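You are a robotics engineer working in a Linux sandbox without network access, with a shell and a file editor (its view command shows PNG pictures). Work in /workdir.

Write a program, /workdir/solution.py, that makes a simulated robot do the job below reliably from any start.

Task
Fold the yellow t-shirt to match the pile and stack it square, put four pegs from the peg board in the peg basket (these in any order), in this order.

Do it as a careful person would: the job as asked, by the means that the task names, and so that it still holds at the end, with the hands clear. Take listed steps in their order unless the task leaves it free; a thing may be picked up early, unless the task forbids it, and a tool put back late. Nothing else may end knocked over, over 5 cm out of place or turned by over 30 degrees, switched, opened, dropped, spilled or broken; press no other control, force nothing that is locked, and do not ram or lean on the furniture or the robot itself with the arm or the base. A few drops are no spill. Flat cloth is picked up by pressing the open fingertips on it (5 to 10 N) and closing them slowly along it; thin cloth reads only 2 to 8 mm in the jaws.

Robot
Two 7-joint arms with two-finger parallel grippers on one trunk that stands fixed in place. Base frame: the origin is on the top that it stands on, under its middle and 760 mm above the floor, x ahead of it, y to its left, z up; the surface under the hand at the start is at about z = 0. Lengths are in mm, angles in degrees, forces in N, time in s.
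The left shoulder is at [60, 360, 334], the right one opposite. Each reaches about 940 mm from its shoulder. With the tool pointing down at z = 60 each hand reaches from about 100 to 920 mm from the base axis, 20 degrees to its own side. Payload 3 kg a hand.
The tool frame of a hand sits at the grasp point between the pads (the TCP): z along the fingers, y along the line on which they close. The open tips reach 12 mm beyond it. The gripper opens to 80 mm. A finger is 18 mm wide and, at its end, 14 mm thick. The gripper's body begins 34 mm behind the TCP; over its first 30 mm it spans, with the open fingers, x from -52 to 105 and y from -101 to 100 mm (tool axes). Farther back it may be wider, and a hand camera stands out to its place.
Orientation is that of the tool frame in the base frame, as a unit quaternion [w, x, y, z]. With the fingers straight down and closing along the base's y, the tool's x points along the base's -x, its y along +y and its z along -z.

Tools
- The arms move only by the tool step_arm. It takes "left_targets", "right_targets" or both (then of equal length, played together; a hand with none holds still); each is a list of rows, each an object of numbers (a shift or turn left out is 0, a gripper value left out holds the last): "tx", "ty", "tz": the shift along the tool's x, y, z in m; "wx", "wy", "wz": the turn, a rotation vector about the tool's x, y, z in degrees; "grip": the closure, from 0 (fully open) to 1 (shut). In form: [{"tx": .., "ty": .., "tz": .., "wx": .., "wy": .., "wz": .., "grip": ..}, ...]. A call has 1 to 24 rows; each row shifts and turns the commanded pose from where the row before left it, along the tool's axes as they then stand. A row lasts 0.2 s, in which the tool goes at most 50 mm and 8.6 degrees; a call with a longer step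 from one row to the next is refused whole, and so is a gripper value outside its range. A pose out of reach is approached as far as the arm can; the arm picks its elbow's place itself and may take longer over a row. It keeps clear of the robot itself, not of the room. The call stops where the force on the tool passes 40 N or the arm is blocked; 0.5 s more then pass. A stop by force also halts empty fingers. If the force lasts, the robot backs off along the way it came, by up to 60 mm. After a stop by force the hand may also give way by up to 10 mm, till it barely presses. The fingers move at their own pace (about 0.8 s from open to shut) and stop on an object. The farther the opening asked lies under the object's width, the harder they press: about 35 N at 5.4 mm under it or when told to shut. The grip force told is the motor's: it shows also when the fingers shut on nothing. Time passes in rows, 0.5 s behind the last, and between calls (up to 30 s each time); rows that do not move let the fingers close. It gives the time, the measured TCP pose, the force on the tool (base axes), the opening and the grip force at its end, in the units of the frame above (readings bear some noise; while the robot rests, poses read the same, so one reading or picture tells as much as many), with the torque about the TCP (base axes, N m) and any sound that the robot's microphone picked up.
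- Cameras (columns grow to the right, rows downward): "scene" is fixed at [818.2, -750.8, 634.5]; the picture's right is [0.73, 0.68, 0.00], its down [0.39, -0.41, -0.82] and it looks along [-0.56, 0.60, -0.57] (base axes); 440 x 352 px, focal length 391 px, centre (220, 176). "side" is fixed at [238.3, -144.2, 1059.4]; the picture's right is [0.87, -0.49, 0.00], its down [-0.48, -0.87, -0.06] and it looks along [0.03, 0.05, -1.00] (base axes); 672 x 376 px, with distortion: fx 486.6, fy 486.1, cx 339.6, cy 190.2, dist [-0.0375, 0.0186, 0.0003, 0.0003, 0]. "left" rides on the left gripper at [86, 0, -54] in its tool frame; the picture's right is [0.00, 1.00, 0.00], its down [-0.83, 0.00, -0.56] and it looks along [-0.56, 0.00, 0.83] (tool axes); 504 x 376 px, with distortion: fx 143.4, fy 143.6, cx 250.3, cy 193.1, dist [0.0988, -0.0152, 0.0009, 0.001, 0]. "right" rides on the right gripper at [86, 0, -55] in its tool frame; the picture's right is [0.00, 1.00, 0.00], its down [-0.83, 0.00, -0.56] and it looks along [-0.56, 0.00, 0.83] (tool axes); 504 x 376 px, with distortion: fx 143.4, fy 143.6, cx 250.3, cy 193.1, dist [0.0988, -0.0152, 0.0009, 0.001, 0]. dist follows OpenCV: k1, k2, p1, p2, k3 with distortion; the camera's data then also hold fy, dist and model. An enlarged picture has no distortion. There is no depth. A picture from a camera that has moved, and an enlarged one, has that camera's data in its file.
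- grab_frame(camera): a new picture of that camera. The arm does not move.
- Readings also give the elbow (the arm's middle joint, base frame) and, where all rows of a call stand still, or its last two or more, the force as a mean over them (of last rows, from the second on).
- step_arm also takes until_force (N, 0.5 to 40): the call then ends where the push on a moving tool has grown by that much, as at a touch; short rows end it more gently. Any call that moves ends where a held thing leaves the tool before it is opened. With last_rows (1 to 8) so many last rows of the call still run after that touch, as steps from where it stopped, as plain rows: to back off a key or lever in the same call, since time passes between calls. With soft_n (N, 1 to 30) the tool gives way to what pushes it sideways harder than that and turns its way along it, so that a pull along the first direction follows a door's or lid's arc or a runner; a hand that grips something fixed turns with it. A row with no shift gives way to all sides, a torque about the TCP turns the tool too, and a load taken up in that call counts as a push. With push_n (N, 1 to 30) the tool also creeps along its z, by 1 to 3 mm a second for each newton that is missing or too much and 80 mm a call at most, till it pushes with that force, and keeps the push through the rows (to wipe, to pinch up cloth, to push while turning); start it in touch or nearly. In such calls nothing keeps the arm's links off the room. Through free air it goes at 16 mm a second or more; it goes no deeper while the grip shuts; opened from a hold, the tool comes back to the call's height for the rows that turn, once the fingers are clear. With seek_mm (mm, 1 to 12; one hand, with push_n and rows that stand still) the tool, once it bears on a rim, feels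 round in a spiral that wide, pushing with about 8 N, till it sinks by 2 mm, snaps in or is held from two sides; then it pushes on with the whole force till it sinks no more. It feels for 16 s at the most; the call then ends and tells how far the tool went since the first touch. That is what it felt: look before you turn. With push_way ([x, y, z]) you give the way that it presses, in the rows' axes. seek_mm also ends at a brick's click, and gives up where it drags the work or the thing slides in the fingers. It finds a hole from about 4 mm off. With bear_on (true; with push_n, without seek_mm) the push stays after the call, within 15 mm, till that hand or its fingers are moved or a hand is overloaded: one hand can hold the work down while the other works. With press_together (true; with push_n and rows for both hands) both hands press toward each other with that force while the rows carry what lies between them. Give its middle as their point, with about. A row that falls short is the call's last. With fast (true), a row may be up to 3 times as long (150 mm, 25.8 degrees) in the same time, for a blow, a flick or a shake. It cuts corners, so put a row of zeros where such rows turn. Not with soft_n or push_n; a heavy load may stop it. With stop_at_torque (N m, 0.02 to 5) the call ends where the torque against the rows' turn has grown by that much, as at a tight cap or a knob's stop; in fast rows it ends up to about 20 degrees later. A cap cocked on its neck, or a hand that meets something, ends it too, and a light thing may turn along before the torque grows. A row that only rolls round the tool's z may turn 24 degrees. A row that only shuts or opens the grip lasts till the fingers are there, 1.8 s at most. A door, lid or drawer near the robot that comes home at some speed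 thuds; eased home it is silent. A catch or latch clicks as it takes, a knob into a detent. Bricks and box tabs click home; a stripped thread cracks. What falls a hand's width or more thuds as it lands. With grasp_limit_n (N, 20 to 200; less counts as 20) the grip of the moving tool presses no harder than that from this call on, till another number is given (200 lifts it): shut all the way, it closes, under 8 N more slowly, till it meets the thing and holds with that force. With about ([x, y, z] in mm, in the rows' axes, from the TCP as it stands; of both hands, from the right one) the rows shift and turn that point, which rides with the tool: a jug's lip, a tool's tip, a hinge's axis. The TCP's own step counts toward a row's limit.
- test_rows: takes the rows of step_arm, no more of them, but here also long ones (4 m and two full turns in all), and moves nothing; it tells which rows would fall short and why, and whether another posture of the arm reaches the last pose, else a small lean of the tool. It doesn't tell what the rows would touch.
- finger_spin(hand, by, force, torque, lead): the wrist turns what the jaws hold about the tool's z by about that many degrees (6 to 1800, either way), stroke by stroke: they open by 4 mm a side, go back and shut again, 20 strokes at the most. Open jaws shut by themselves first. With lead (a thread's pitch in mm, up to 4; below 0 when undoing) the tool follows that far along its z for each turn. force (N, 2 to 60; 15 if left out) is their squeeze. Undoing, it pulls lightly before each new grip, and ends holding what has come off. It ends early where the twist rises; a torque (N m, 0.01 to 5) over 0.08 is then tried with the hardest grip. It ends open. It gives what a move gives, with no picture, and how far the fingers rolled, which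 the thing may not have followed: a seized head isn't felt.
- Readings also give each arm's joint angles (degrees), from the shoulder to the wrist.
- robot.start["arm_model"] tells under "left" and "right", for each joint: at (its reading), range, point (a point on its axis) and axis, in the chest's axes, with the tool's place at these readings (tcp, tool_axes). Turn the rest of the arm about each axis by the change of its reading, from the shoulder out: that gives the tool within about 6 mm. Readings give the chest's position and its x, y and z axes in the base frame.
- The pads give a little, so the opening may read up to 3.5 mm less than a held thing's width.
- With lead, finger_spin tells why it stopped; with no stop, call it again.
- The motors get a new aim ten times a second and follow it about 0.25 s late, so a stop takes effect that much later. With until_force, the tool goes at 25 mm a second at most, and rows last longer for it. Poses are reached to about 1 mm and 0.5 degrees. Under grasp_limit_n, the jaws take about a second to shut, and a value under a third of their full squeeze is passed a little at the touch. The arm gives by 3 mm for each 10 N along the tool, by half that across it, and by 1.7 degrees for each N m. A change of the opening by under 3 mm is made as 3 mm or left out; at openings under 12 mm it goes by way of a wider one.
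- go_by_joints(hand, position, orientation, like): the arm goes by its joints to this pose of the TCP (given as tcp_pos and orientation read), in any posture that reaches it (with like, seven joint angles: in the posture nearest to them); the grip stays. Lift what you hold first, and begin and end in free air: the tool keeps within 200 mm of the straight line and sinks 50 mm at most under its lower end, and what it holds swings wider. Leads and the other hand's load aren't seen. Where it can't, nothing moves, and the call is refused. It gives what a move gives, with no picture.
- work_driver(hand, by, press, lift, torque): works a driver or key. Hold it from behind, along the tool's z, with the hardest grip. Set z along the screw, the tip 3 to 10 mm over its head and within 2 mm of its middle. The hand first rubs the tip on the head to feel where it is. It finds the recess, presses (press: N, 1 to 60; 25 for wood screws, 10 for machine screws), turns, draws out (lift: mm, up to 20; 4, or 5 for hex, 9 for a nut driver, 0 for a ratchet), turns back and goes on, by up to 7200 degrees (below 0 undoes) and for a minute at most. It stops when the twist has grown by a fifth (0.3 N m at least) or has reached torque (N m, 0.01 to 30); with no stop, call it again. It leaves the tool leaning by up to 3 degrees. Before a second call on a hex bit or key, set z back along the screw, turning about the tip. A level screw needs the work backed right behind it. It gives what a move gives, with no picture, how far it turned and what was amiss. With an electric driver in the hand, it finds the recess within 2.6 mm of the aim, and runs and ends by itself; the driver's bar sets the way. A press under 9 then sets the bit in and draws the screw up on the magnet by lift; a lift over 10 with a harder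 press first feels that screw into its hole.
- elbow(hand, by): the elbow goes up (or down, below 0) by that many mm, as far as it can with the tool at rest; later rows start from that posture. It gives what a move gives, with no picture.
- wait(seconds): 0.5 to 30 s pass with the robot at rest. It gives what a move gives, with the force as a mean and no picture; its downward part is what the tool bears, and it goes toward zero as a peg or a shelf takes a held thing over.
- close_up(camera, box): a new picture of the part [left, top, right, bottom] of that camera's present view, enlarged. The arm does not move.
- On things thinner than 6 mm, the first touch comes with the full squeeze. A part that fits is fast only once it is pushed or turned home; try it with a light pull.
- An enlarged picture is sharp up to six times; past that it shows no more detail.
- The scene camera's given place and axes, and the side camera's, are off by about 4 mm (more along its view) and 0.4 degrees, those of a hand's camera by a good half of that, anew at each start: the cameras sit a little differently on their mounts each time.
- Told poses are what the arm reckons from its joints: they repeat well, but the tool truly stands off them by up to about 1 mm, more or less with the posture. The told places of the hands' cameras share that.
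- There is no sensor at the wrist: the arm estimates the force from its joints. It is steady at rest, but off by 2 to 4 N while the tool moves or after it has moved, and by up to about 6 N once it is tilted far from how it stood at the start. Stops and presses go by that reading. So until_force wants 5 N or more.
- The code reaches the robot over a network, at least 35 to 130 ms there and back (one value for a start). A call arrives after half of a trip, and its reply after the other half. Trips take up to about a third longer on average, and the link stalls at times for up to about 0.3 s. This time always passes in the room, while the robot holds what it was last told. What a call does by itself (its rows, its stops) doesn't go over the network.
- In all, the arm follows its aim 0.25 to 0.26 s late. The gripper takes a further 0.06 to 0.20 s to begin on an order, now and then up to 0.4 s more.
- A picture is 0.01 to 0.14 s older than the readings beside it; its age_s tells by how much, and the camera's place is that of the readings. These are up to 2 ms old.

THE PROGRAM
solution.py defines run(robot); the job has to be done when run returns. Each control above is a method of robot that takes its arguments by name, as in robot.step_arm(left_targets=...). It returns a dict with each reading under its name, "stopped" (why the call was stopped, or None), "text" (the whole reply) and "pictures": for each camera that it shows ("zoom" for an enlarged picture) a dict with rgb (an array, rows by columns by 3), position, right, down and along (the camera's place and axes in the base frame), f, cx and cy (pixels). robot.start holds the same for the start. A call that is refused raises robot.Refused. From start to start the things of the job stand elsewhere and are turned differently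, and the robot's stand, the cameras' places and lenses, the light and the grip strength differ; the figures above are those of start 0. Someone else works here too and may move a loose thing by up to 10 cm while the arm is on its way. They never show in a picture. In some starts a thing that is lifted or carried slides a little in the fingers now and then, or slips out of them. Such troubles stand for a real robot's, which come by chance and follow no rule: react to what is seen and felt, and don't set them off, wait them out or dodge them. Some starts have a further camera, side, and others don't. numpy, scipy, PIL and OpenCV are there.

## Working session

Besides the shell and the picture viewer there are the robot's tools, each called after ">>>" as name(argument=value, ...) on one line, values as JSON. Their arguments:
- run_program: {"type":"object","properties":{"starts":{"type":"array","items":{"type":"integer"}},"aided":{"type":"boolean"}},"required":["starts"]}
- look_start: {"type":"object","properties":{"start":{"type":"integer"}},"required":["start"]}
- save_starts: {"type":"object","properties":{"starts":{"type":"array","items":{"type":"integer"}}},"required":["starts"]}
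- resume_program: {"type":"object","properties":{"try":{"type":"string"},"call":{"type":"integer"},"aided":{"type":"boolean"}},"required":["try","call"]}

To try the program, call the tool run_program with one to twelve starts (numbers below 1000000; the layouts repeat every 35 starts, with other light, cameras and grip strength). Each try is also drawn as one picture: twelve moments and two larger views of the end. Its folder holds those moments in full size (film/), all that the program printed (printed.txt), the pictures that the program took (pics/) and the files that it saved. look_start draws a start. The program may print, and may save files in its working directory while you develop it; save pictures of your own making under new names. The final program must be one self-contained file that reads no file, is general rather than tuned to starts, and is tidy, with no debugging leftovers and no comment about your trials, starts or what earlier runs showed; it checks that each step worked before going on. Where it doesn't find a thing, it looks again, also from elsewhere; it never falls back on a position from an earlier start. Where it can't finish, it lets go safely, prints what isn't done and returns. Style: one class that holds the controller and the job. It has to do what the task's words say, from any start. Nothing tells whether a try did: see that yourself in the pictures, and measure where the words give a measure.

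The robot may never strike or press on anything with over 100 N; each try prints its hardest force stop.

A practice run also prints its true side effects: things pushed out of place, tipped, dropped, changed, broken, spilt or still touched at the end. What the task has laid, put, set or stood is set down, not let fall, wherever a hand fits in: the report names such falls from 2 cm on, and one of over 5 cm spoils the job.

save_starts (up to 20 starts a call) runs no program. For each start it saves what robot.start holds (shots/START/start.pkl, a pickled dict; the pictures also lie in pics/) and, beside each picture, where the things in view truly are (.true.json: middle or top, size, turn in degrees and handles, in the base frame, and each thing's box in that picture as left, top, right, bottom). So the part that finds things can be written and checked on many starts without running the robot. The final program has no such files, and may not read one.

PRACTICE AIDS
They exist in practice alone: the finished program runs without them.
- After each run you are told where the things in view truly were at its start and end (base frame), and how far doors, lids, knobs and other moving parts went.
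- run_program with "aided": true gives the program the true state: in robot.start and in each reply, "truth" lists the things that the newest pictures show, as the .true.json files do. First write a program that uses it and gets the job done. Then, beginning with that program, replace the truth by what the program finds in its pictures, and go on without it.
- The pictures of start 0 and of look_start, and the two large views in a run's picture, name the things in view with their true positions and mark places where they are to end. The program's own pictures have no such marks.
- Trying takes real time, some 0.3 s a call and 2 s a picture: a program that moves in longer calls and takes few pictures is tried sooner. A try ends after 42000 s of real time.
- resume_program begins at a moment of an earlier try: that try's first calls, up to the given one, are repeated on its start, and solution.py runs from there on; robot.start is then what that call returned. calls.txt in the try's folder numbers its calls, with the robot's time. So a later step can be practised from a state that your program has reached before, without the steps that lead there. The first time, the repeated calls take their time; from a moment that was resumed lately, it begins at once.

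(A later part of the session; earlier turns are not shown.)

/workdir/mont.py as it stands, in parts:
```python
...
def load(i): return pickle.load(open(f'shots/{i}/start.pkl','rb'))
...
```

```bash
cd /workdir; sed -n 1,330p src/c_cloth.py
```

```text
    # Handling cloth

    def crowding(self, pos, yaw, lean):
        """How deep the gripper's body would dip into a thing as high as the basket, beside the shirt."""
        body = pos + BODY @ attitude(yaw, lean).T
        return np.max((RIM + 6 - body[:, 2]) * (sample(self.room, body[:, :2]) < 15), initial=0)

    def nip(self, hands, gap):
        """Presses the open fingertips on the cloth and shuts them. Cramped arms, being stiff, press less."""
        cramped = any(norm(self.lean[h]) > 4 and norm(wrist(h, self.tcp(h), self.lean[h])) < 310 for h in hands)
        last, push = (gap, 5) if cramped else (0, 7)
        self.play({h: [(*self.pose[h], g) for g in 4 * [gap] + [last]] for h in hands}, push_n=push)
        if cramped:
            self.note('EASE', hands)
            self.play({h: [(self.tcp(h) + (0, 0, 1.5), self.pose[h][1], g) for g in (None, 0)] for h in hands})
        weak = [hand for hand in hands if self.holds(hand) and self.reading[hand + '_grip_force'] < 7.5]
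        if weak:
            self.note('WEAK', weak)
            self.go(*({hand: dict(gap=g) for hand in weak} for g in (1.6, 0)))

    def pinch(self, spots, gap, z=22, twist=75, thick=0):
        """Pinches up the cloth at {hand: (spot, yaw)}, and tries again where the jaws hold less than thick."""
        leans, low = {}, max(z - 20, 16)
        for hand, (spot, yaw) in spots.items():
            tilts = [reachable(hand, at(spot, z), tilt * heading(yaw), heading(yaw)) for tilt in (0, -8, 8, -14, 14)]
            leans[hand] = min(tilts, key=lambda lean: self.crowding(at(spot, low), yaw, lean) + 0.2 * norm(lean))
        if len(spots) == 2 and norm(spots['left'][0] - spots['right'][0]) < 155:
            shared = sum(reachable(hand, at(spot, z + 26), way=heading(yaw)) for hand, (spot, yaw) in spots.items())
            leans = dict.fromkeys(spots, shared)
        tight = any(sample(self.room, spot) < 50 or self.crowding(at(spot, low), yaw, leans[hand]) > 0
                    for hand, (spot, yaw) in spots.items())

        def down_to(height, speed):
            return dict({h: dict(pos=at(spots[h][0], height), lean=leans[h]) for h in spots}, speed=speed)

        def over(aside):
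            return {hand: dict(pos=self.above(hand, spot + (0, aside.get(hand, 0))), yaw=yaw, lean=leans[hand], gap=gap)
                    for hand, (spot, yaw) in spots.items()}

        legs = [over({})]
        if len(spots) == 2:
            left, right = (spots[hand][0][1] for hand in HANDS)
            lacking, share = 260 - (left - right), np.clip(0.5 - (left + right) / 400, 0, 1)
            if lacking > 0:
                legs = [over(dict(left=share * lacking, right=(share - 1) * lacking)), dict(over({}), speed=220)]
        self.travel(*legs, twist=twist)
        if tight:
            self.go(down_to(max(z + 26, 72), 250))
            self.feel(down_to(z, 25))
            if max(self.tcp(hand)[2] for hand in spots) > z + 22:
                raise RuntimeError('something is in the way of a hand')
        else:
            self.go(down_to(z + 26, 250), down_to(z, 80))
        empty = list(spots)
        for wider in 0, 8, 14:
            if wider:
                self.note('MISSED', empty)
                self.set_jaws(empty, gap + wider)
                self.go(self.shifted(empty, (0, 0, 5), 50))
            with contextlib.suppress(RuntimeError):
                self.nip(empty, gap + wider)
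            empty = [hand for hand in spots if not self.holds(hand) or self.opening(hand) < thick]
            if not empty or self.reading['stopped'] and max(norm(leans[hand]) for hand in empty) > 15:
                break
        if not all(map(self.holds, spots)):
            raise RuntimeError('the cloth is not caught')

    def check_hold(self, hands=HANDS):
        if not all(map(self.holds, hands)):
            raise RuntimeError('the cloth has slipped')

    def carry(self, *legs):
        """Runs legs with cloth in both hands. After a stop, the hands regain their distance and go on slowly."""
        length = self.span()[2]
        try:
            self.go(*legs)
        except RuntimeError:
            self.blame()
            self.check_hold()
            _, direction, now = self.span()
            self.go(self.shifted(['right'], at(min(now - length, 0) * heading(direction), 0), 40),
                    *(dict(leg, speed=0.45 * leg['speed']) for leg in legs[-2:]))

    def line(self, middle, direction, length, z, lean=(0, 0), **more):
        """A leg that puts the hands at the ends of a level line, the left hand at the end that it points to."""
        return dict({hand: dict(pos=at(middle + SIDE[hand] * length / 2 * heading(direction), z), lean=lean,
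                                yaw=direction - 90 - SIDE[hand] * (90 - self.toe)) for hand in HANDS}, **more)

    def span(self):
        """Middle, direction and length of the line between the hands."""
        left, right = self.tcp('left')[:2], self.tcp('right')[:2]
        return (left + right) / 2, wrap(angle(left - right), 90), norm(left - right)

    def hoist(self, left, right, gap, goal, turn_to):
        """Pinches the shirt at two spots and lifts it until it hangs free, with the hands' middle over goal."""
        direction = wrap(angle(left - right), 90)
        self.toe = 52 if norm(left - right) > 250 and max(left[0], right[0]) < 235 else 0
        self.shunned += [left, right]
        self.pinch(dict(left=(left, direction - 180 + self.toe), right=(right, direction - self.toe)), gap)
        middle, direction, length = self.span()
        middle[0] = np.clip(240, middle[0], middle[0] + 60)
        lift = self.line(middle, direction, length, 75, speed=300)
        middle, direction = middle + (0, 0.25 * (self.mid - middle[1])), 0.7 * direction + 27
        self.go(lift, *(self.line(middle + (goal - middle) * t * t, direction + (turn_to - direction) * t, length,
                                  110 + 375 * t, speed=400) for t in np.linspace(0, 1, 4)))
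        self.check_hold()
        self.shunned = []

    def stretch(self, most):
        """Draws the hands apart until the cloth between them is taut; gives a length that just keeps it so."""
        middle, direction, length = self.span()
        if length > most - 8:
            return min(length, most + 8)
        taut = self.go(self.line(middle, direction, most, self.tcp('left')[2], speed=25), until_force=5)
        self.check_hold()
        return self.span()[2] - (30 if taut else 0)

    def put_down(self, gap, step):
        self.ends, self.last = [self.tcp(hand)[:2] for hand in HANDS], [step] + self.last[:4]
        self.set_jaws(HANDS, gap)

    def trail(self, hand):
        """Lays what one hand holds along the middle of the lane."""
        up = dict(pos=self.above(hand, self.tcp(hand), max(self.tcp(hand)[2], 470)))
        self.go({hand: up, 'speed': 300}, {OTHER[hand]: self.parked(OTHER[hand])},
                {hand: dict(pos=at((260, self.mid), 440), yaw=-SIDE[hand] * 90), 'speed': 300},
                {hand: dict(pos=at((self.edge - 90, self.mid), 60)), 'speed': 250})
        self.set_jaws([hand], 36)

    def recover(self):
        """After a failed step, puts down whatever cloth the hands still hold."""
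        self.ends, self.last = None, []
        held = [hand for hand in HANDS if self.holds(hand) and self.tcp(hand)[2] > 110]
        with contextlib.suppress(RuntimeError):
            if len(held) == 1:
                self.trail(*held)
            elif held:
                middle, length = np.array([380, self.mid]), min(self.span()[2], 300)
                self.go(self.line(middle - (80, 0), 90, length, max(self.tcp('left')[2], 300), speed=300),
                        self.line(middle + (80, 0), 90, length, 70, speed=250))
        self.set_jaws(HANDS, 36)

    # Opening the shirt out

    def usable(self, spots):
        """Which spots the hands can get at and have not just failed at."""
        spots = np.asarray(spots)
        fine = (sample(self.room, spots) > 42) & (spots[..., 0] > 140) & (spots[..., 0] < self.edge - 8)
        barred = [(spot, 35) for spot in self.shunned] + [(SHOULDER[hand], 225) for hand in HANDS]
        return np.all([fine, *(norm(spots - spot, axis=-1) > radius for spot, radius in barred)], 0)

    def handhold(self, cloth, tip, depth):
        """A usable spot that far inside a tip of the cloth, or a little farther, or None."""
        spots = np.array([inward(cloth, tip, depth + more) for more in range(0, 50, 7)])
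        fine = self.usable(spots) & (sample(cloth, spots) > 0.5)
        return spots[fine.argmax()] if fine.any() else None

    def extremities(self, cloth):
        """Two spots to spread the shirt by: what hung lowest and what was taken last, else the two farthest out."""
        tips = [(self.handhold(cloth, tip, 16), 150 * bluntness) for tip, bluntness in corners(cloth)]
        tips = [tip for tip in tips if tip[0] is not None]
        if self.ends and len(tips) > 1:
            across = heading(angle(self.ends[0] - self.ends[1]) + 90)
            lowest = max(tips, key=lambda tip: abs((tip[0] - self.ends[0]) @ across) - tip[1])[0]
            for end in self.ends[self.newer], self.ends[1 - self.newer]:
                taken = min(tips, key=lambda tip: norm(tip[0] - end) + tip[1])[0]
                if suits_both_hands(taken - lowest):
                    return lowest, taken
        ring = np.array([inward(cloth, point, 17) for point in outline(cloth)[::3]])
        ring = ring[self.usable(ring)]
        reach = norm(ring - GRID[cloth].mean(0), axis=1)
        pairs = np.where(suits_both_hands(ring[:, None] - ring), 100 * reach[:, None] + reach, 0)
        return ring[list(np.unravel_index(pairs.argmax(), pairs.shape))] if pairs.any() else None

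    def sleeves(self, cloth, hem):
        """A spot on each sleeve, or on its shoulder where it is tucked in; first the one that stands out more."""
        ring = outline(cloth)
        v, u = axes(hem['way']) @ (ring - np.mean(hem['corners'], 0)).T
        reaches = [np.where(v > 0.55 * v.max(), side * u + 0.3 * v, -np.inf) for side in (1, -1)]
        spots = [self.handhold(cloth, ring[reach.argmax()], 16) for reach in sorted(reaches, key=max, reverse=True)]
        return spots if all(spot is not None for spot in spots) and suits_both_hands(spots[0] - spots[1]) else None

    def spread(self, first, second, step, swap=None):
        """Holds the shirt up taut by two spots, the first in the left hand unless swapped, and lays it down ahead."""
        if abs(first[1] - second[1]) > 0.3 * norm(first - second):
            swap = first[1] < second[1]
        elif swap is None:
            swap = (first[0] > second[0]) == (first[1] + second[1] > 0)
        self.hoist(*((second, first) if swap else (first, second)), 36, (240, self.mid / 2), 90)
        length = min(self.stretch(480), 462)
        near, high = np.interp(length, (300, 490), (150, 200)), np.interp(length, (300, 490), (430, 340))
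        far, low = self.edge - 45, np.interp(length, (300, 360), (35, 70))
        self.go(self.line((near, self.mid / 2), 90, length, high + 40, speed=250),
                self.line((near + 15, self.mid / 2), 90, length, high, speed=250),
                self.line((far - 50, self.mid), 90, length, low + 60, speed=280),
                self.line((far, self.mid), 90, min(length, max(np.ptp(self.lane) - 80, 300)), low, speed=200))
        self.put_down(36, step)
        self.newer = int(swap)

    def toss(self, cloth):
        """Takes the shirt by one spot and trails it along the lane, so that it falls in a new way."""
        depth = np.minimum(CELL * ndi.distance_transform_edt(cloth), 25) + np.minimum(self.room, 120) / 4
        spot = GRID[cloth][(depth[cloth] + 50 * self.usable(GRID[cloth])).argmax()]
        hand = 'left' if spot[1] > -120 else 'right'
        self.shunned.append(spot)
        self.clear()
        self.pinch({hand: (spot, -SIDE[hand] * 90)}, 40, z=26)
        self.trail(hand)
        self.ends, self.last, self.shunned = None, [], []

    def turn(self, left, right):
        """Lays the hem down along the lane, so that the hands can take it the other way round."""
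        direction = 0 if self.mid < 0 else 180
        middle, onward = np.array([390, self.mid]), heading(direction + 90)
        self.hoist(left, right, 30, middle - 60 * onward, direction)
        length = self.span()[2]
        self.go(*(self.line(middle + way * onward, direction, length, z, speed=speed)
                  for way, z, speed in ((-110, 330, 300), (40, 105, 250), (100, 28, 200))))
        self.put_down(30, 'turn')

    def lay_by_hem(self, left, right):
        """Draws the shirt in over the table's edge by its hem, to lie where its sleeves have most room."""
        def fit(place):
            shape = (near, place[0]) + np.r_[SHIRT, SHIRT * (1, -1)] @ axes(place[1])
            return np.minimum(sample(self.room, shape), 50).sum() - 0.3 * abs(place[0]) - abs(place[1])

        near = max(self.edge - 412, 192)
        y, way = max(itertools.product(range(-45, 46, 5), range(-10, 11, 2)), key=fit)
        self.note('lay at', near, y, way)

        def line(ahead, z, speed):
            return self.line((near, y) + ahead * heading(way), way + 90, length, z, speed=speed)

        self.hoist(left, right, 30, (near, y) + 360 * heading(way), way + 90)
        length = self.stretch(292)
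        self.carry(line(485, 470, 250), line(470, 390, 200), line(55, 80, 250), line(0, 26, 150))
        self.put_down(30, 'lay')

    def find_hem(self, cloth):
        """The likeliest hem: its corners, the way into the shirt, and whether it hung opposite the hands. Or None."""
        found, held = [], self.last[:1] in (['turn'], ['lay'])
        for unlike, p, q, way in straight_ends(cloth):
            if unlike > 0.42:
                continue
            middle = (p + q) / 2
            long = not held and ((GRID[cloth] - middle) @ heading(way)).max() > 335
            shape = pattern(cloth, middle, way) if long else None
            parallel = self.ends and abs(wrap(angle(p - q) - angle(self.ends[0] - self.ends[1]), 0, 180)) < 25
            from_hands = abs((middle - np.mean(self.ends, 0)) @ heading(way)) if parallel else np.nan
            self.note('pair', p, q, 'unlike %.2f' % unlike, from_hands, shape)
            hem = dict(corners=(p, q), way=way, hung=not held and from_hands > 130)
            if shape and shape['length'] > 345 and shape['width'] < 335 and shape['misfit'] < 7:
                found.append((unlike + shape['misfit'] / 25 - 0.35, hem))
            elif from_hands < 60 if held else hem['hung'] and not (shape and shape['width'] > 345):
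                found.append((unlike, hem))
        if held and not found:
            ring = outline(cloth)
            p, q = (ring[norm(ring - end, axis=1).argmin()] for end in self.ends)
            found.append((0, dict(corners=(p, q), way=way_in(cloth, p, q), hung=False)))
        return min(found, key=lambda hem: hem[0])[1] if found else None

    def whole(self, cloth, hem):
        """Whether the shirt has its full width behind a hem, so that the corners are those of its side seams."""
        p, q = hem['corners']
        rows = window(cloth, (p + q) / 2, hem['way'], np.arange(20, 150, 4), np.arange(-200, 200, CELL))
        widths = CELL * rows.sum(1)
        self.note('whole', norm(p - q), np.median(widths), widths.min())
        return min(norm(p - q) - 272, np.median(widths) - 305, widths.min() - 284) > -2 * self.ease

    def smooth(self, hem):
        """Whether the trunk of a shirt that was laid by its hem has no more than a ridge or two."""
        trunk = np.mean(hem['corners'], 0) + (patch((0, 0), 115, CELL) * (1.28, 1) + (182, 0)) @ axes(hem['way'])
        plain = sample(grow(self.red | self.leaf, 14), trunk) < 0.5
        self.note('smooth', 1000 * np.percentile(sample(self.shading, trunk)[plain], [50, 90, 99]))
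        return np.percentile(sample(self.shading, trunk)[plain], 90) < 0.036 + 0.003 * self.ease

    def face_up(self, cloth, way):
        """Whether the front is up at the hem: the print shows, and not upside down on a part folded back."""
        if np.ptp(GRID[cloth] @ heading(way)) > 370:
            return area(self.red) > 800
        back = area(self.leaf) > 12 and (GRID[self.leaf].mean(0) - GRID[self.red].mean(0)) @ heading(way) < 0
        return area(self.red) > 1400 and not back

    def wrong_way_round(self, cloth, way, left, right):
        """Whether the shirt would come to lie face up if the left hand took the first spot and the right the second."""
        return (heading(angle(left - right) - 90) @ heading(way) < 0) != self.face_up(cloth, way)

    def shake(self, cloth, hem, true):
        """Takes one step toward a flat shirt: by the hem if that is true, else by the sleeves or by what sticks out."""
        left, right = (self.handhold(cloth, corner, 14) for corner in hem['corners']) if true else (None, None)
        if left is not None and right is not None:
            turned = self.last[0] == 'turn'
            if turned:
                swap = norm(left - self.ends[0]) < norm(right - self.ends[0])
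            else:
                swap = self.wrong_way_round(cloth, hem['way'], left, right)
            left, right = (right, left) if swap else (left, right)
            self.keep('hem', marks=[left, right], ends=self.ends)
            if turned or abs(wrap(angle(left - right) - 90)) < 108:
                return self.lay_by_hem(left, right)
            return self.turn(right, left)
        spots = self.sleeves(cloth, hem) if hem and self.last[:1] != ['sleeves'] else None
        if spots is not None:
            self.keep('sleeves', marks=spots, ends=self.ends)
            return self.spread(*spots, 'sleeves', self.wrong_way_round(cloth, hem['way'], *spots))
        spots = self.extremities(cloth)
        self.keep('spread', marks=() if spots is None else spots, ends=self.ends)
        stuck = spots is None or len(self.shunned) > 5 or self.last == 5 * ['spread']
        return self.toss(cloth) if stuck else self.spread(*spots, 'spread')

    def ready(self, shape):
        """Whether a pattern is that of the whole shirt, face down, with its collar away from the robot."""
        self.note('pattern', shape)
        return (area(self.red) < 500 and abs(wrap(shape['way'])) < 22 and 405 - self.ease < shape['length'] < 445
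                and shape['misfit'] < 4.8 + 0.1 * self.ease and abs(shape['skew']) < 22 + self.ease)

    def open_out(self):
        """Works the shirt until it lies ready to fold, asking less of it as time goes by. Gives outline and pattern."""
        for looks in range(VARY('looks', 20)):
            cloth, self.ease = self.look(), max(looks - 7, 0)
            hem = self.find_hem(cloth)
            self.note('look', self.last, 'red', area(self.red), 'leaf', area(self.leaf), 'hem', hem)
            if hem and self.last[:1] == ['lay']:
                true = self.whole(cloth, hem) and self.smooth(hem)
                shape = pattern(cloth, np.mean(hem['corners'], 0), hem['way']) if true else None
                if true and self.ready(shape):
                    return cloth, shape
                true = true and self.last[:2] != ['lay', 'lay']
            else:
                true = hem and (self.last[:1] == ['turn'] or hem['hung'] and self.whole(cloth, hem))
```

```bash
cd /workdir; sed -n 330,760p src/c_cloth.py
```

```text
                true = hem and (self.last[:1] == ['turn'] or hem['hung'] and self.whole(cloth, hem))
            try:
                self.shake(cloth, hem, true)
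            except RuntimeError:
                self.blame()
                self.recover()
        raise RuntimeError('the shirt does not come open')

    # Folding and stacking

    def turn_over(self, goals, leans):
        """Carries what the hands hold through an arc to {hand: goal}."""
        starts = {hand: self.tcp(hand)[:2] for hand in goals}

        def place(hand, t):
            run = goals[hand][:2] - starts[hand]
            height = 18 + (goals[hand][2] - 18) * t / np.pi + 0.41 * norm(run) * np.sin(t)
            return at(starts[hand] + run * (1 - np.cos(t)) / 2, height)

        arc = [dict({hand: dict(pos=place(hand, t), lean=lean) for hand in goals}, speed=160)
               for t, lean in zip(np.radians([30, 60, 90, 125, 155, 180]), leans)]
        self.go(*arc[:3])
        self.check_hold(goals)
        self.go(*arc[3:])

    def draw_off(self, shifts):
        """Lets go of the cloth and draws the hands off it by {hand: shift}."""
        self.set_jaws(shifts, 16)
        self.go({hand: dict(pos=self.tcp(hand) + by, lean=self.lean[hand]) for hand, by in shifts.items()}
                | dict(speed=100))

    def draw_in(self, hand, hem, way):
        """Pulls a held sleeve on across the back until that hand's camera shows the fold far enough in."""
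        out = SIDE[hand] * heading(way + 90)
        for _ in range(3):
            image, seen = flatten(self.photo(hand, box(hem + 305 * heading(way) + 110 * out, 110, 90)), 12)
            yellow = parts(grow(tones(image, seen)[2], 2, -4, 2), 2000)
            if not yellow:
                return
            edges = side_edge(yellow[0], hem, way, SIDE[hand], np.arange(220, 390, CELL))
            excess = max(np.percentile(edges, 70), edges.max() - 12) - VARY('fold', FOLD)
            pull = min(2 * excess, (self.tcp(hand)[:2] - hem) @ out + 45)
            self.note('held edge', hand, (self.tcp(hand)[:2] - hem) @ out, edges[::10], 'excess', excess)
            self.keep('held', image=image, mask=yellow[0], frame=(hem, way))
            if pull < 10:
                return
            self.go(self.shifted([hand], at(-pull / 2 * out, 8), 120), self.shifted([hand], at(-pull * out, 0), 120))

    def fold_side(self, hand, cloth, hem, way):
        """Folds in the side toward that hand, which takes the sleeve while the other takes the hem's corner."""
        along, out = heading(way), SIDE[hand] * heading(way + 90)
        for attempt in range(4):
            ring = outline(cloth)
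            u, v = (ring - hem) @ out, (ring - hem) @ along
            beyond = u > FOLD + 26
            if not beyond.any():
                return cloth
            beyond &= sample(self.room, ring) > 12 + 16 * attempt
            spots, low, high = {}, beyond & (v < 200), beyond & (v >= 200)
            if high.any():
                spots[hand] = inward(cloth, ring[high][(u + 0.3 * v)[high].argmax()], 16), way - SIDE[hand] * 90
            if low.any():
                corner = ring[low][(u - 0.5 * v)[low].argmax()] + 16 * along - (7 + 9 * attempt) * out
                corner += np.clip(2 * (202 + 8 * attempt - norm(corner - SHOULDER[hand])), 0, 40) * along
                if all(norm(corner - spot) > 250 for spot, _ in spots.values()):
                    yaws = way + SIDE[hand] * np.array([180, 168, 156, 144])
                    roomy = (yaw for yaw in yaws if off_stand(hand, at(corner, 0), yaw, (0, 0)) > 112)
                    spots[OTHER[hand]] = corner, next(roomy, yaws[-1])
            if not spots:
                break
            self.keep('flip', marks=[spot for spot, _ in spots.values()])
            goals = {}
            for taker, (spot, _) in spots.items():
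                flap = (spot - hem) @ out - FOLD
                if taker == hand:
                    run, height = max(2 * flap - min(VARY('slack', 66), 0.7 * flap), 50), 40
                else:
                    taper = np.interp((spot - hem) @ along, (60, 160), (50, 0))
                    run, height = np.clip(VARY('run', 132), 2 * flap - 8, 2 * flap + taper), 30
                goals[taker] = at(spot - run * out, height)
            try:
                if len(spots) == 1:
                    self.clear()
                self.pinch(spots, 30)
                self.turn_over(goals, np.outer([5, 10, 16, 20, 20, 20], out))
                if hand in spots:
                    self.draw_in(hand, hem, way)
                self.draw_off({taker: at(-18 * out, 16) if taker == hand else at(-32 * out, 5) for taker in spots})
            except RuntimeError:
                self.blame()
                self.set_jaws(HANDS, 30)
            cloth = self.look(12)
            self.note('free edge', hand, side_edge(cloth, hem, way, SIDE[hand], np.arange(220, 390, 20)), 'low', side_edge(cloth, hem, way, SIDE[hand], np.arange(20, 220, 40)))
        if ((outline(cloth) - hem) @ out).max() > FOLD + 30:
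            raise RuntimeError('a side does not stay folded in')
        return cloth

    def take_near_end(self, cloth, way, length, side, inset, gap, z, thick=0):
        """Pinches folded cloth of about that length by its near corners. Gives far end, axis and the sides' lengths."""
        middle, way, size = rectangle(cloth, way, 12)
        v, u = axes(way) @ (GRID[cloth] - middle).T
        sticking_out = max(abs(u).max() - size[1] / 2, abs(v).max() - size[0] / 2 - 8)
        self.note('shape', middle, way, size, 'out', sticking_out)
        self.keep('strip' if length > 300 else 'packet')
        if abs(size - (length, PILE_SIZE[1])).max() > VARY('size', 26) or sticking_out > VARY('out', 20):
            raise RuntimeError('the folded shirt is out of shape')
        low, high = np.percentile(u[v < 50 - size[0] / 2], [3, 97])
        sides = (low + high) / 2 + np.clip((high - low) / 2 - 11, 62, side) * np.array([1, -1])
        ends = [v[abs(u - side) < 5].min(initial=20 - size[0] / 2) for side in sides]
        spots = {hand: (middle + (end + inset, side) @ axes(way), way - SIDE[hand] * 90)
                 for hand, end, side in zip(HANDS, ends, sides)}
        far = v[abs(u) < 70].max() - 3
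        self.note('spots', spots, 'sides', sides, 'ends', ends, 'far', far, 'length', far - np.mean(ends))
        self.pinch(spots, gap, z, 45, thick)
        return middle + far * heading(way), way, far - np.array(ends)

    def fold_hem_up(self, cloth, way):
        """Folds the hem up onto the back, leaving the shirt a little longer than those on the pile."""
        top, way, _ = self.take_near_end(cloth, way, 416, 66, VARY('hd', 18), VARY('hg', 42), 26)
        ahead, aside = axes(way) @ (top - self.span()[0])
        run = (2 * (ahead - PACKET - VARY('half', 15)), aside) @ axes(way)
        goals = {hand: at(self.tcp(hand)[:2] + run, VARY('hz', 50)) for hand in HANDS}
        self.turn_over(goals, np.outer([18, 30, 30, 26, 18, 12], -heading(way)))
        self.draw_off(dict.fromkeys(HANDS, at(18 * unit(run), 16)))

    def lift_packet(self, cloth, way):
        """Takes the folded shirt by its fold and lifts it until it hangs free. Gives how far below each hand."""
        _, way, lengths = self.take_near_end(cloth, way, PACKET, VARY('pu', 72), VARY('pd', 16), VARY('pg', 44), 36, VARY('thick', 4.5))
        (middle, direction, width), self.toe = self.span(), 0
        over = np.maximum(middle + 100 * heading(way), (0, min(middle[1] + 40, 35)))
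        rise = (self.line(middle + 15 * heading(way), direction, width, 110, speed=150),
                self.line(over, direction, width, PILE_TOP + lengths.mean() + 35, speed=200))
        for leg in rise:
            leg['right']['lean'] = -23 * heading(way)
        self.carry(*rise)
        self.check_hold()
        self.zoom('hang', [*self.span()[0], 170], 190)
        return lengths + VARY('hang', 16)

    def collar_end(self, pile, way):
        """Where the collar end of the half-laid shirt lies: ahead of the pile's near edge and left of its axis."""
        lengths, sides, tips = np.arange(-190, 0, CELL), [], []
        for hand in HANDS:
            corner = pile + (-100, SIDE[hand] * 75) @ axes(way)
            image, seen = flatten(self.photo(hand, np.add(box(corner, 140, 140), (0, 0, PILE_TOP))), PILE_TOP + 8)
            yellow = grow(tones(image, seen)[2], 2, -6, 4)
            self.keep('half' + hand[0], image=image, mask=yellow)
            edges = side_edge(yellow, pile, way, SIDE[hand], lengths)
            tip = min((edges > 8).argmax(), 60)
            sides.append(np.median(edges[tip + 14:tip + 27]))
            middle = window(yellow, pile, way, lengths, SIDE[hand] * np.arange(0, 60, 4))
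            tips.append(np.percentile(lengths[middle.argmax(0)], 25))
        self.note('collar end', sides, tips)
        return np.mean(tips) + 114, (sides[0] - sides[1]) / 2 if 130 < sum(sides) < 225 else 0

    def lay_on_pile(self, pile, way, hangs):
        """Sets the hanging shirt's collar on the pile's near edge, true to it, and lays the rest out away from it."""
        along, width, near, low = heading(way), self.span()[2], -PILE_SIZE[0] / 2, VARY('low', 42)
        pile = pile - self.drift * along

        def line(laid, lean=0.0, ahead=0.0, **more):
            heights = low + (hangs + 12 - low) * (1 - laid)
            spots = pile + np.c_[near + ahead + hangs - heights, (width / 2, -width / 2)] @ axes(way)
            return dict({hand: dict(pos=at(spot, PILE_TOP + z), yaw=way - SIDE[hand] * 90, lean=-lean * along)
                         for hand, spot, z in zip(HANDS, spots, heights)}, **more)

        def cramped(lean):
            return any(strain(hand, pose['pos'], pose['lean']) or off_stand('left', **pose) < 100
                       for hand, pose in line(0, lean).items())

        lean = next((lean for lean in range(0, 45, 5) if not cramped(lean)), 45)
        low += 1.2 * max(max(norm(reachable(hand, pose['pos'])) for hand, pose in line(1).items()) - 20, 0)
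        self.note('lean', lean, 'low', low, 'hangs', hangs, 'near', near)
        self.carry(line(0, lean / 2, 100, speed=180))
        for corrections in range(3):
            self.go(line(0, lean, speed=120), line(0, lean, rows=2), line(0.58, lean / 3, speed=130))
            self.check_hold()
            short, aside = self.collar_end(pile, way) if corrections < 2 else (0, 0)
            if short < 9 and abs(aside) < 7.5:
                break
            self.go(line(0, lean, speed=150))
            hangs = hangs - np.clip(short, 0, 26) + np.clip(0.42 * aside, -14, 14) * np.array([-1, 1])
        self.go(line(0.94, speed=130), line(1, speed=80))
        self.set_jaws(HANDS, VARY('loose', 22))
        self.go(self.shifted(HANDS, at(VARY('draw', 6) * along, 45), 120), line(0.1, ahead=130, speed=300))

    def smooth_down(self, pile, way):
        """Strokes the stacked shirt toward its fold with the open fingertips, to lay the fold flat."""
        def over(ahead, height, speed):
            return dict(left=dict(pos=at(pile + ahead * heading(way), height), yaw=way, gap=80), speed=speed)

        self.clear(left=over(25, 160, 0)['left'])
        self.go(over(25, PILE_TOP + 46, 120), over(115, PILE_TOP + 41, 70), over(130, 170, 200))

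    def stack_faults(self, pile, way):
        """By how many mm the stacked shirt misses being neat, below 0 if it is. Also notes how far it has drifted."""
        views, creases = [], []
        for side in 1, -1:
            pic = self.overhead(pile + side * 100 * heading(way + 90) + (20, -59), 480, 250, 250)
            image, seen = flatten(pic, PILE_TOP + 16)
            views.append(tones(image, seen)[1:])
            creases.append(creasing(image, *views[-1][1:], (GRID - pile) @ heading(way) > 10))
            self.keep('stack' if side > 0 else 'stackr', pic, image, views[-1][1])
        blue, yellow, red = np.where((GRID - pile) @ heading(way + 90) > 0, *views)
        cloth = find_cloth(yellow, red)
        self.portrait(pile, way)
        if cloth is None or area(cloth & red) < 800:
            return np.inf
        if area(grow(blue, -4) & ~grow(cloth, 26) & (norm(GRID - pile, axis=2) < 170)) > 600:
            return np.inf
        cloth = grow(cloth, -2)
        middle, direction, size = rectangle(cloth, way, 15)
        shape = middle + np.array(box((0, 0), *size / 2))[:, :2] @ axes(direction)
        edges = abs(abs((shape - pile) @ axes(way).T) - PILE_SIZE / 2).max()
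        sticking_out = (abs((outline(cloth) - middle) @ axes(direction).T) - size / 2).max(0)
        off_middle = abs((GRID[cloth & red].mean(0) - middle) @ heading(direction + 90))
        self.drift = np.clip(self.drift + 0.6 * (middle - pile) @ heading(way), -12, 12)
        self.note('stack', (middle - pile) @ axes(way).T, direction - way, size, 'edges', edges, 'out', sticking_out, 'red', area(cloth & red), off_middle, 'creases', creases)
        return max(edges - 25, *(abs(size - PILE_SIZE) - 25), *(sticking_out - (18, 15)), off_middle - 22,
                   20 * (np.mean(creases) - 1.2))

    def take_back(self, pile, way):
        """Takes the shirt off the pile by its top layer, if it is seen there, and lays it in the lane again."""
        for _ in range(4):
            image, seen = flatten(self.overhead(pile, 480, 230, 230), PILE_TOP + 16)
            cloth = find_cloth(*tones(image, seen)[2:])
            spots = [] if cloth is None else GRID[grow(cloth, -30) & (norm(GRID - pile, axis=2) < 90)]
            self.note('on pile', len(spots))
            if not len(spots):
                return
            spot = spots[norm(spots - pile - 50 * heading(way), axis=1).argmin()]
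            with contextlib.suppress(RuntimeError):
                self.clear(left=dict(pos=at(spot, 200), yaw=way - 90, gap=36))
                self.pinch(dict(left=(spot, way - 90)), 36, PILE_TOP + 40)
                self.trail('left')
            self.recover()
        raise RuntimeError('the shirt does not come off the pile')

    def insist(self, step, z, way):
        """Does a step on the cloth as it is seen at that height; after a failure it lets go and tries once more."""
        try:
            return step(self.look(z), way)
        except RuntimeError:
            self.blame()
            self.recover()
            return step(self.look(z), way)

    def fold_shirt(self):
        """Folds and stacks the shirt, and begins anew unless it is neat with some margin. Tells whether it is neat."""
        self.survey()
        pile, margins = None, iter(MARGINS)
        for _ in range(10):
            faults = np.inf
            with contextlib.suppress(RuntimeError):
                if pile:
                    self.take_back(*pile)
                cloth, shape = self.open_out()
                for hand in 'left', 'right', 'left':
                    cloth = self.fold_side(hand, cloth, shape['hem'], shape['way'])
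                self.insist(self.fold_hem_up, 12, shape['way'])
                pile = self.find_pile()
                self.lay_on_pile(*pile, self.insist(self.lift_packet, 22, shape['way']))
                self.smooth_down(*pile)
                faults = self.stack_faults(*pile)
                self.note('RESULT', faults)
                if faults <= -next(margins, -np.inf):
                    break
            self.recover()
        return faults <= 0
```

```bash
cd /workdir; for d in runs/030_start1* runs/029_start1*; do echo $d $(stat -c '%y' $d/calls.txt | cut -c1-19) $(ls $d/pics | wc -l) $(tail -1 $d/calls.txt | cut -c1-80); done; ls shots | head -40; python3 -c "
import json,glob
f=sorted(glob.glob('shots/0/pics/*true.json')+glob.glob('shots/0/*true.json'))
print(f)
print(json.dumps(json.load(open(f[0])),indent=0)[:3000].replace('\n',' '))
"; cat tmp/t73.py; cat tmp/lib25.py | head -60
```

```text
runs/030_start135 1970-01-01 00:00:00 90 218 397.5 s step_arm
runs/030_start136 1970-01-01 00:00:00 102 258 452.7 s step_arm
runs/030_start137 1970-01-01 00:00:00 142 431 849.2 s step_arm
runs/030_start138 1970-01-01 00:00:00 248 772 1627.4 s step_arm
runs/030_start139 1970-01-01 00:00:00 96 228 423.5 s step_arm
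runs/030_start140 1970-01-01 00:00:00 142 390 800.5 s step_arm
runs/030_start141 1970-01-01 00:00:00 82 199 364.9 s step_arm
runs/030_start142 1970-01-01 00:00:00 98 238 442.4 s step_arm
runs/030_start143 1970-01-01 00:00:00 90 223 407.2 s step_arm
runs/030_start144 1970-01-01 00:00:00 104 266 516.4 s step_arm
runs/030_start145 1970-01-01 00:00:00 110 286 540.5 s step_arm
runs/030_start146 1970-01-01 00:00:00 92 214 402.2 s step_arm
runs/029_start123 1970-01-01 00:00:00 98 247 461.5 s step_arm
runs/029_start124 1970-01-01 00:00:00 136 383 766.5 s step_arm
runs/029_start125 1970-01-01 00:00:00 162 475 984.4 s step_arm
runs/029_start126 1970-01-01 00:00:00 104 241 448.6 s step_arm
runs/029_start127 1970-01-01 00:00:00 142 377 748.1 s step_arm
runs/029_start128 1970-01-01 00:00:00 102 242 475.4 s step_arm
runs/029_start129 1970-01-01 00:00:00 132 344 712.9 s step_arm
runs/029_start130 1970-01-01 00:00:00 98 247 502.0 s step_arm
runs/029_start131 1970-01-01 00:00:00 234 689 1449.1 s step_arm
runs/029_start132 1970-01-01 00:00:00 140 349 675.8 s step_arm
runs/029_start133 1970-01-01 00:00:00 90 226 411.1 s step_arm
runs/029_start134 1970-01-01 00:00:00 212 604 1295.5 s step_arm
0
1
10
11
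12
13
14
15
16
17
18
19
2
20
21
22
23
24
25
26
27
28
29
3
30
31
32
33
34
35
36
37
38
39
4
5
6
7
8
9
['shots/0/pics/000_left.true.json', 'shots/0/pics/000_right.true.json', 'shots/0/pics/000_scene.true.json', 'shots/0/pics/000_side.true.json']
{ "time_s": 0.0, "things": [ { "name": "yellow t-shirt", "centre": [ 336.0, 53.0, 30.0 ], "corners": [ [ 227.0, 54.0, 11.0 ], [ 376.0, -61.0, 8.0 ], [ 432.0, 35.0, 3.0 ], [ 322.0, 142.0, 9.0 ] ], "top_z": 98.0, "own_corners": [ [ 265.0, 45.0, 2.0 ], [ 320.0, 51.0, 1.0 ], [ 372.0, -49.0, 1.0 ], [ 276.0, 128.0, 1.0 ] ], "lies_open": 0.2, "neck": [ 423.0, 26.0, 4.0 ] }, { "name": "peg", "centre": [ 274.0, -243.0, 18.0 ], "size": [ 88.0, 16.0, 16.0 ], "yaw": 88.0, "tilt": 0, "foot_top_z": [ 10.0, 26.0 ] }, { "name": "peg basket", "top": [ 488.0, -311.0, 5.0 ], "size": [ 142.0, 122.0 ], "yaw": 89.0 }, { "name": "peg", "centre": [ 320.0, -246.0, 18.0 ], "size": [ 88.0, 16.0, 16.0 ], "yaw": 83.0, "tilt": 0, "foot_top_z": [ 10.0, 26.0 ] }, { "name": "peg", "centre": [ 366.0, -249.0, 18.0 ], "size": [ 88.0, 16.0, 16.0 ], "yaw": 90.0, "tilt": 0, "foot_top_z": [ 10.0, 26.0 ] }, { "name": "peg", "centre": [ 228.0, -240.0, 18.0 ], "size": [ 88.0, 16.0, 16.0 ], "yaw": 81.0, "tilt": 0, "foot_top_z": [ 10.0, 26.0 ] }, { "name": "peg basket", "centre": [ 488.0, -311.0, 25.0 ], "size": [ 150.0, 130.0, 50.0 ], "yaw": 89.0, "tilt": 0, "foot_top_z": [ 0.0, 50.0 ], "box": [ -19, -6, 107, 69 ] }, { "name": "peg board", "centre": [ 297.0, -245.0, 5.0 ], "size": [ 140.0, 180.0, 10.0 ], "yaw": 86.0, "tilt": 0, "foot_top_z": [ 0.0, 10.0 ] } ] }
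exec(open('/workdir/tmp/lib25.py').read())
run=sys.argv[1]; TR=eval(open(f'/workdir/keep/{run}_piles.txt').read()); ims=[]; S=1.2
for s,(x,y,t) in TR.items():
    P=pickle.load(open(f'/workdir/keep/{run}_{s}.pkl','rb')); pile=np.array([x,y],float); way=t-90
    def near(p,side): return p['position'][2]>500 and norm(p['position'][:2]-(pile+side*100*heading(way+90)))<25
    pairs=[(a,b) for a,b in zip(P,P[1:]) if near(a,1) and near(b,-1)]; res=[]
    for a,b in pairs:
        j=Job.__new__(Job); j.drift=0; it=iter((a,b)); j.overhead=lambda *a: next(it); res.append(round(float(j.stack_faults(pile-0*heading(way),way)),1))
    a,b=pairs[-1]; V=[tones(*flatten(p,68))[1:] for p in (a,b)]
    blue,yellow,red=np.where((GRID-pile)@heading(way+90)>0,*V); cloth=grow(find_cloth(yellow,red),-2)
    m,d,size=rectangle(cloth,way,15); shape=m+np.array(box((0,0),*size/2))[:,:2]@axes(d)
    out=(abs((outline(cloth)-m)@axes(d).T)-size/2).max(0); L=(outline(cloth)-pile)@axes(way).T
    print(s,res,'size',size.round(),'off',((m-pile)@axes(way).T).round(),'turn',d-way,'edges',abs(abs((shape-pile)@axes(way).T)-(114.5,94.5)).max().round(),'out',out.round(),'hull',L.min(0).round(),L.max(0).round(),'crease %.2f'%np.mean([creasing(flatten(p,68)[0],*v[1:],(GRID-pile)@heading(way)>10) for p,v in zip((a,b),V)]))
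    g=pile+patch((0,0),160,1/S)@axes(way); A,B=(flatten(p,68,g)[0].astype(np.uint8) for p in (a,b)); n=len(A)//2; im=np.ascontiguousarray(np.vstack([B[:n],A[n:]]))
    px=lambda p:tuple(int(x) for x in (np.array(p)+160)*S)
    cv2.rectangle(im,px((-114.5,-94.5)),px((114.5,94.5)),(255,255,255),1); ims.append((str(s),im[::-1]))
sheet(ims,4,385,385)
import glob,json,pickle,re,sys,numpy as np,cv2
G={}; exec(open('/workdir/tmp/final.py').read(),G); globals().update({k:v for k,v in G.items() if k[0]!='_'})
def pics(run,s):
    out=[]
    for f in sorted(glob.glob(f'/workdir/runs/{run}_start{s}/pics/*_zoom.json'),key=lambda f:int(f.split('/')[-1].split('_')[0])):
        d={k:(np.array(v) if isinstance(v,list) else v) for k,v in json.load(open(f)).items()}
        im=cv2.imread(f[:-4]+'png')
        if im is None: continue
        d['rgb']=np.ascontiguousarray(im[:,:,::-1]); d['n']=int(f.split('/')[-1].split('_')[0]); out.append(d)
    return out
def sheet(ims,cols,w,h,name='/workdir/tmp/o.jpg'):
    O=[]
    for t,im in ims:
        k=min(w/im.shape[1],h/im.shape[0]); im=cv2.resize(im,None,fx=k,fy=k,interpolation=cv2.INTER_AREA)[:h,:w]
        o=np.zeros((h,w,3),np.uint8); o[:im.shape[0],:im.shape[1]]=im[:,:,::-1]; cv2.putText(o,t,(3,13),0,.45,(0,255,0),1); O.append(o)
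    while len(O)%cols: O.append(O[0]*0)
    cv2.imwrite(name,np.vstack([np.hstack(O[i:i+cols]) for i in range(0,len(O),cols)]),[1,90])
```

```bash
cd /workdir; cat src/b_move.py; cat dev/v29.py
```

```text
class Job:
    """The controller of the two arms, and the job that they do. A step that fails raises RuntimeError."""

    def __init__(self, robot):
        self.robot = robot
        self.pose, self.yaw, self.lean = {}, {}, {}
        self.shut = dict.fromkeys(HANDS, False)
        self.read(robot.start)
        self.edge = self.things = self.room = self.lane = self.red = self.leaf = self.shading = self.basket = None
        self.mid = self.toe = self.drift = 0.0
        self.ends, self.last, self.newer, self.ease = None, [], 0, 0
        self.shunned, self.missed = [], []

    # Moving the arms

    def read(self, reply):
        self.reading = reply
        for hand in HANDS:
            frame = Rotation.from_quat(np.roll(reply[hand + '_orientation'], -1)).as_matrix()
            self.pose[hand] = np.array(reply[hand + '_tcp_pos'], float), frame
            self.lean[hand] = unit(frame[:2, 2]) * np.degrees(np.arccos(np.clip(-frame[2, 2], -1, 1)))
            closing = frame[:, 1] @ attitude(0, self.lean[hand])
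            self.yaw[hand] = wrap(angle([closing[1], closing[0]]), -SIDE[hand] * 90)

    def tcp(self, hand):
        return self.pose[hand][0]

    def opening(self, hand):
        return self.reading[hand + '_gripper_width']

    def holds(self, hand):
        return self.shut[hand] and 0.5 < self.opening(hand) < 24 and self.reading[hand + '_grip_force'] > 2

    def play(self, tracks, **options):
        """Runs rows of (position, tool axes, opening) for each hand. Tells whether a wanted touch ended them."""
        for first in range(0, max(map(len, tracks.values())), 24):
            call, goals = dict(options), {}
            for hand, track in tracks.items():
                pos, frame = self.pose[hand]
                rows = call[hand + '_targets'] = []
                for next_pos, next_frame, gap in track[first:first + 24]:
                    shift = (next_pos - pos) @ frame / 1000
                    turn = Rotation.from_matrix(frame.T @ next_frame).as_rotvec(degrees=True)
                    if norm(shift) > 0.049 or norm(turn) > 8.4:
                        call['fast'] = True
                    rows.append(dict(zip(('tx', 'ty', 'tz', 'wx', 'wy', 'wz'), np.r_[shift, turn].round(7).tolist())))
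                    if gap is not None:
                        rows[-1]['grip'], self.shut[hand] = 1 - gap / 80, gap < 2
                    pos, frame = next_pos, next_frame
                goals[hand] = pos
            try:
                self.read(self.robot.step_arm(**call))
            except self.robot.Refused as refusal:
                raise RuntimeError(refusal) from None
            self.note('step', {k: v for k, v in call.items() if 'targets' not in k}, len(rows), goals)
            stopped = self.reading['stopped']
            if stopped and 'until_force' in options and 'the force on the tool' in stopped:
                return True
            if stopped:
                raise RuntimeError(stopped)
            if 'push_n' not in options and any(norm(self.tcp(hand) - goals[hand]) > 15 for hand in tracks):
                raise RuntimeError('an arm fell short of its goal')
        return False

    def go(self, *legs, **options):
        """Runs straight legs, each {hand: dict(pos, yaw, lean, gap), 'speed': mm/s, 'rows': the fewest rows}."""
        tracks = {hand: [] for hand in HANDS if any(hand in leg for leg in legs)}
        now = {hand: np.r_[self.tcp(hand), self.yaw[hand], self.lean[hand]] for hand in tracks}
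        for leg in legs:
            goals, rows = dict(now), leg.get('rows', 1)
            for hand in tracks:
                goal = leg.get(hand, {})
                if 'pos' in goal:
                    lean = reachable(hand, goal['pos'], goal.get('lean', (0, 0)))
                    goals[hand] = np.r_[goal['pos'], goal.get('yaw', now[hand][3]), lean]
                step = goals[hand] - now[hand]
                rows = max(rows, int(np.ceil(max(norm(step[:3]) / (0.2 * leg.get('speed', 450)), norm(step[3:]) / 17))))
            for hand, track in tracks.items():
                for row in np.linspace(now[hand], goals[hand], rows + 1)[1:]:
                    lean = reachable(hand, row[:3], row[4:]) if (goals[hand] != now[hand]).any() else row[4:]
                    track.append((row[:3], attitude(row[3], lean), leg.get(hand, {}).get('gap')))
            now = goals
        return self.play(tracks, **options)

    def shifted(self, hands, by, speed):
        return dict({hand: dict(pos=self.tcp(hand) + by, lean=self.lean[hand]) for hand in hands}, speed=speed)

    def set_jaws(self, hands, gap):
        self.go({hand: dict(gap=gap) for hand in hands})

    def feel(self, leg):
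        """Lowers the hands along a slow leg until a touch is felt twice at one height, or to the leg's end."""
        hands, last = [hand for hand in HANDS if hand in leg], np.inf
        for _ in range(5):
            if not self.go(leg, until_force=5):
                return
            height = self.tcp(hands[0])[2]
            if last - height < 2.5:
                break
            last = height
            self.go(self.shifted(hands, (0, 0, 3), 50))
        self.go(self.shifted(hands, (0, 0, 1), 50))

    def repose(self, hand, pos, yaw, lean=(0, 0), gap=None):
        """Goes to a pose by the joints, ending with the elbow upright."""
        lean = reachable(hand, pos, lean)
        like = np.array(upright(hand, pos, yaw, lean))
        turn = np.roll(Rotation.from_matrix(attitude(yaw, lean)).as_quat(), 1)
        try:
            self.read(self.robot.go_by_joints(hand=hand, position=np.asarray(pos, float).tolist(),
                                              orientation=turn.tolist(), like=like.tolist()))
            self.note('step', 'joints', hand, {hand: pos})
        except self.robot.Refused:
            self.note('refused', hand, pos)
            return
        if gap is not None and abs(self.opening(hand) - gap) > 3:
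            self.set_jaws([hand], gap)

    def travel(self, *legs, twist=75):
        """Moves empty hands through free air, and mends the posture of an arm that has twisted on the way."""
        goals = {hand: legs[-1][hand] for hand in HANDS if hand in legs[-1]}
        try:
            self.go(*legs)
        except RuntimeError:
            if self.reading['stopped']:
                raise
        for _ in range(2):
            for hand, goal in goals.items():
                joints = self.reading[hand + '_joint angles']
                if norm(self.tcp(hand) - goal['pos']) > 15 or abs(joints[2]) > twist or abs(joints[4]) > 75:
                    self.repose(hand, **goal)
            if all(norm(self.tcp(hand) - goal['pos']) <= 15 for hand, goal in goals.items()):
                return
        raise RuntimeError('a hand cannot get to its place')

    @staticmethod
    def above(hand, spot, z=140):
        """A place over a spot, moved away from the hand's shoulder where the arm would be cramped."""
        least = SHOULDER[hand][0] + np.sqrt(max(335 ** 2 - (spot[1] - SHOULDER[hand][1]) ** 2, 0))
        return np.array([np.clip(least, spot[0], spot[0] + 80), spot[1], z])

    @staticmethod
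    def parked(hand):
        return dict(pos=np.array([400, SIDE[hand] * 400, 340]), yaw=-SIDE[hand] * 80, gap=40)

    def clear(self, **goals):
        """Lifts the hands off the work and takes them to their goals; a hand without a goal is parked."""
        goals = {hand: goals.get(hand, self.parked(hand)) for hand in HANDS}
        if all(norm(self.tcp(hand) - goal['pos']) < 10 for hand, goal in goals.items()):
            return
        low, legs = [hand for hand in HANDS if self.tcp(hand)[2] < 135], []
        if low:
            legs = [self.shifted(low, (0, 0, 35), 200), {h: dict(pos=self.above(h, self.tcp(h), 180)) for h in low}]
        if self.tcp('left')[1] - self.tcp('right')[1] < 140 or self.tcp('right')[1] > 0:
            apart = {h: np.clip(self.tcp(h) * (1, SIDE[h], 1), (290, 170, 280), (500, 900, 900)) for h in HANDS}
            legs.append({hand: dict(pos=pos * (1, SIDE[hand], 1)) for hand, pos in apart.items()})
        self.travel(*legs, goals)

    # Looking

    def photo(self, hand, points):
        """An enlarged picture of the part of a hand camera's view that holds the points, without the fingers."""
        pos, frame = self.pose[hand]
        camera = dict(self.robot.start['pictures'][hand], position=pos + frame @ (86, 0, -54.5), right=frame[:, 1],
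                      down=frame @ (-0.827, 0, -0.562), along=frame @ (-0.562, 0, 0.827))
        pixels = project(camera, points)
        low = np.clip(np.nanmin(pixels, 0), 2, (440, 160))
        high = np.clip(np.nanmax(pixels, 0), low + 40, (502, 230))
        reply = self.robot.close_up(camera=hand, box=np.r_[low, high].astype(int).tolist())
        self.saw(reply)
        return reply['pictures']['zoom']

    def overhead(self, middle, z, half_x, half_y):
        """A picture taken straight above a place by the left hand, with the right hand out of the way."""
        self.clear(left=dict(pos=at(np.subtract(middle, (20, 10)), z), yaw=-90, lean=(0, 15), gap=40))
        return self.photo('left', box(middle, half_x, half_y))

    def map_things(self, things):
        """Notes what stands on the table besides the shirt, the room round it, and the free lane in the middle."""
        self.things = np.any([*parts(things & (X > 150) & (X < self.edge - 12), 400), np.zeros_like(things)], 0)
        self.room = CELL * (ndi.distance_transform_edt(~self.things) - ndi.distance_transform_edt(self.things))
        sides = Y[self.things & (X > 350)]
        self.lane = sides[sides < self.mid].max(initial=-300), sides[sides > self.mid].min(initial=300)
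        self.mid = np.clip(np.mean(self.lane), -100, 100)

    def survey(self):
        """Finds the table's far edge and the things round the crumpled shirt."""
        for middle in (360, 0), (420, -60), (400, 80):
            image, seen = flatten(self.overhead(middle, 560, 300, 480), 5)
            warm, blue, yellow, red = tones(image, seen)
            heap = find_cloth(yellow, red)
            if heap is not None:
                rest = grow(warm | blue, 2, -2) & ~grow(heap, 22)
                rim = rest & (abs(Y) < 100) & (X > 480)
                if area(rim) > 800:
                    self.edge = np.median(X[rim])
                    self.map_things(rest)
                    self.note('edge', self.edge, 'lane', *self.lane)
                    self.keep('survey', image=image, mask=self.things)
                    return
        raise RuntimeError('the shirt and the edge of the table are not found')

    def look(self, z=6):
        """The shirt's outline on the table. Also notes its print, its shading, and where the other things stand now."""
        for middle, width in ((360, self.mid), 320), ((360, self.mid), 520), ((400, 220), 420), ((400, -160), 420):
            pic = self.overhead(middle, 560, 300, width)
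            image, seen = flatten(pic, z)
            warm, blue, yellow, red = tones(image, seen)
            cloth = find_cloth(yellow & (X < self.edge + 55), red)
            if cloth is not None and (width > 400 or seen[grow(cloth, 6)].all()):
                self.map_things(np.where(seen & ~grow(cloth, 12), grow(warm | blue, -2, 2), self.things))
                self.red = grow(cloth, -4) & red
                self.leaf = grow(cloth, -6) & grow(self.red, 30) & (image[..., 1] > image[..., 0])
                self.shading = ndi.gaussian_gradient_magnitude(np.log(image[..., 1] + 4), 1.5)
                self.show(pic, image, cloth)
                return cloth
        raise RuntimeError('the shirt is not found')

    def find_pile(self):
        """Middle and direction of the folded shirts."""
        near = np.array([390.0, 320.0])
        for shift in (0, 0), (0, 0), (60, -90), (40, 90):
            pic = self.overhead(near + shift, 480, 230, 230)
            image, seen = flatten(pic, PILE_TOP - 4)
            piles = parts(grow(tones(image, seen)[1] & (X < self.edge), 2, -6, 4), 15000)
            if piles:
                pile = min(piles, key=lambda part: norm(GRID[part].mean(0) - near))
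                near, way, size = rectangle(pile, 0, 44)
                self.note('pile', near, way, size, self.thing('folded blue'))
                self.keep('pile', pic, image, pile)
                if seen[grow(pile, 6)].all() and abs(size - PILE_SIZE + 18).max() < 25:
                    return near - 3 * heading(way), way
        raise RuntimeError('the pile is not found')

def variant(st): return {}
def main(j):
    j.portrait=lambda *a: None; j.zoom=lambda *a: None
    j.run()
```

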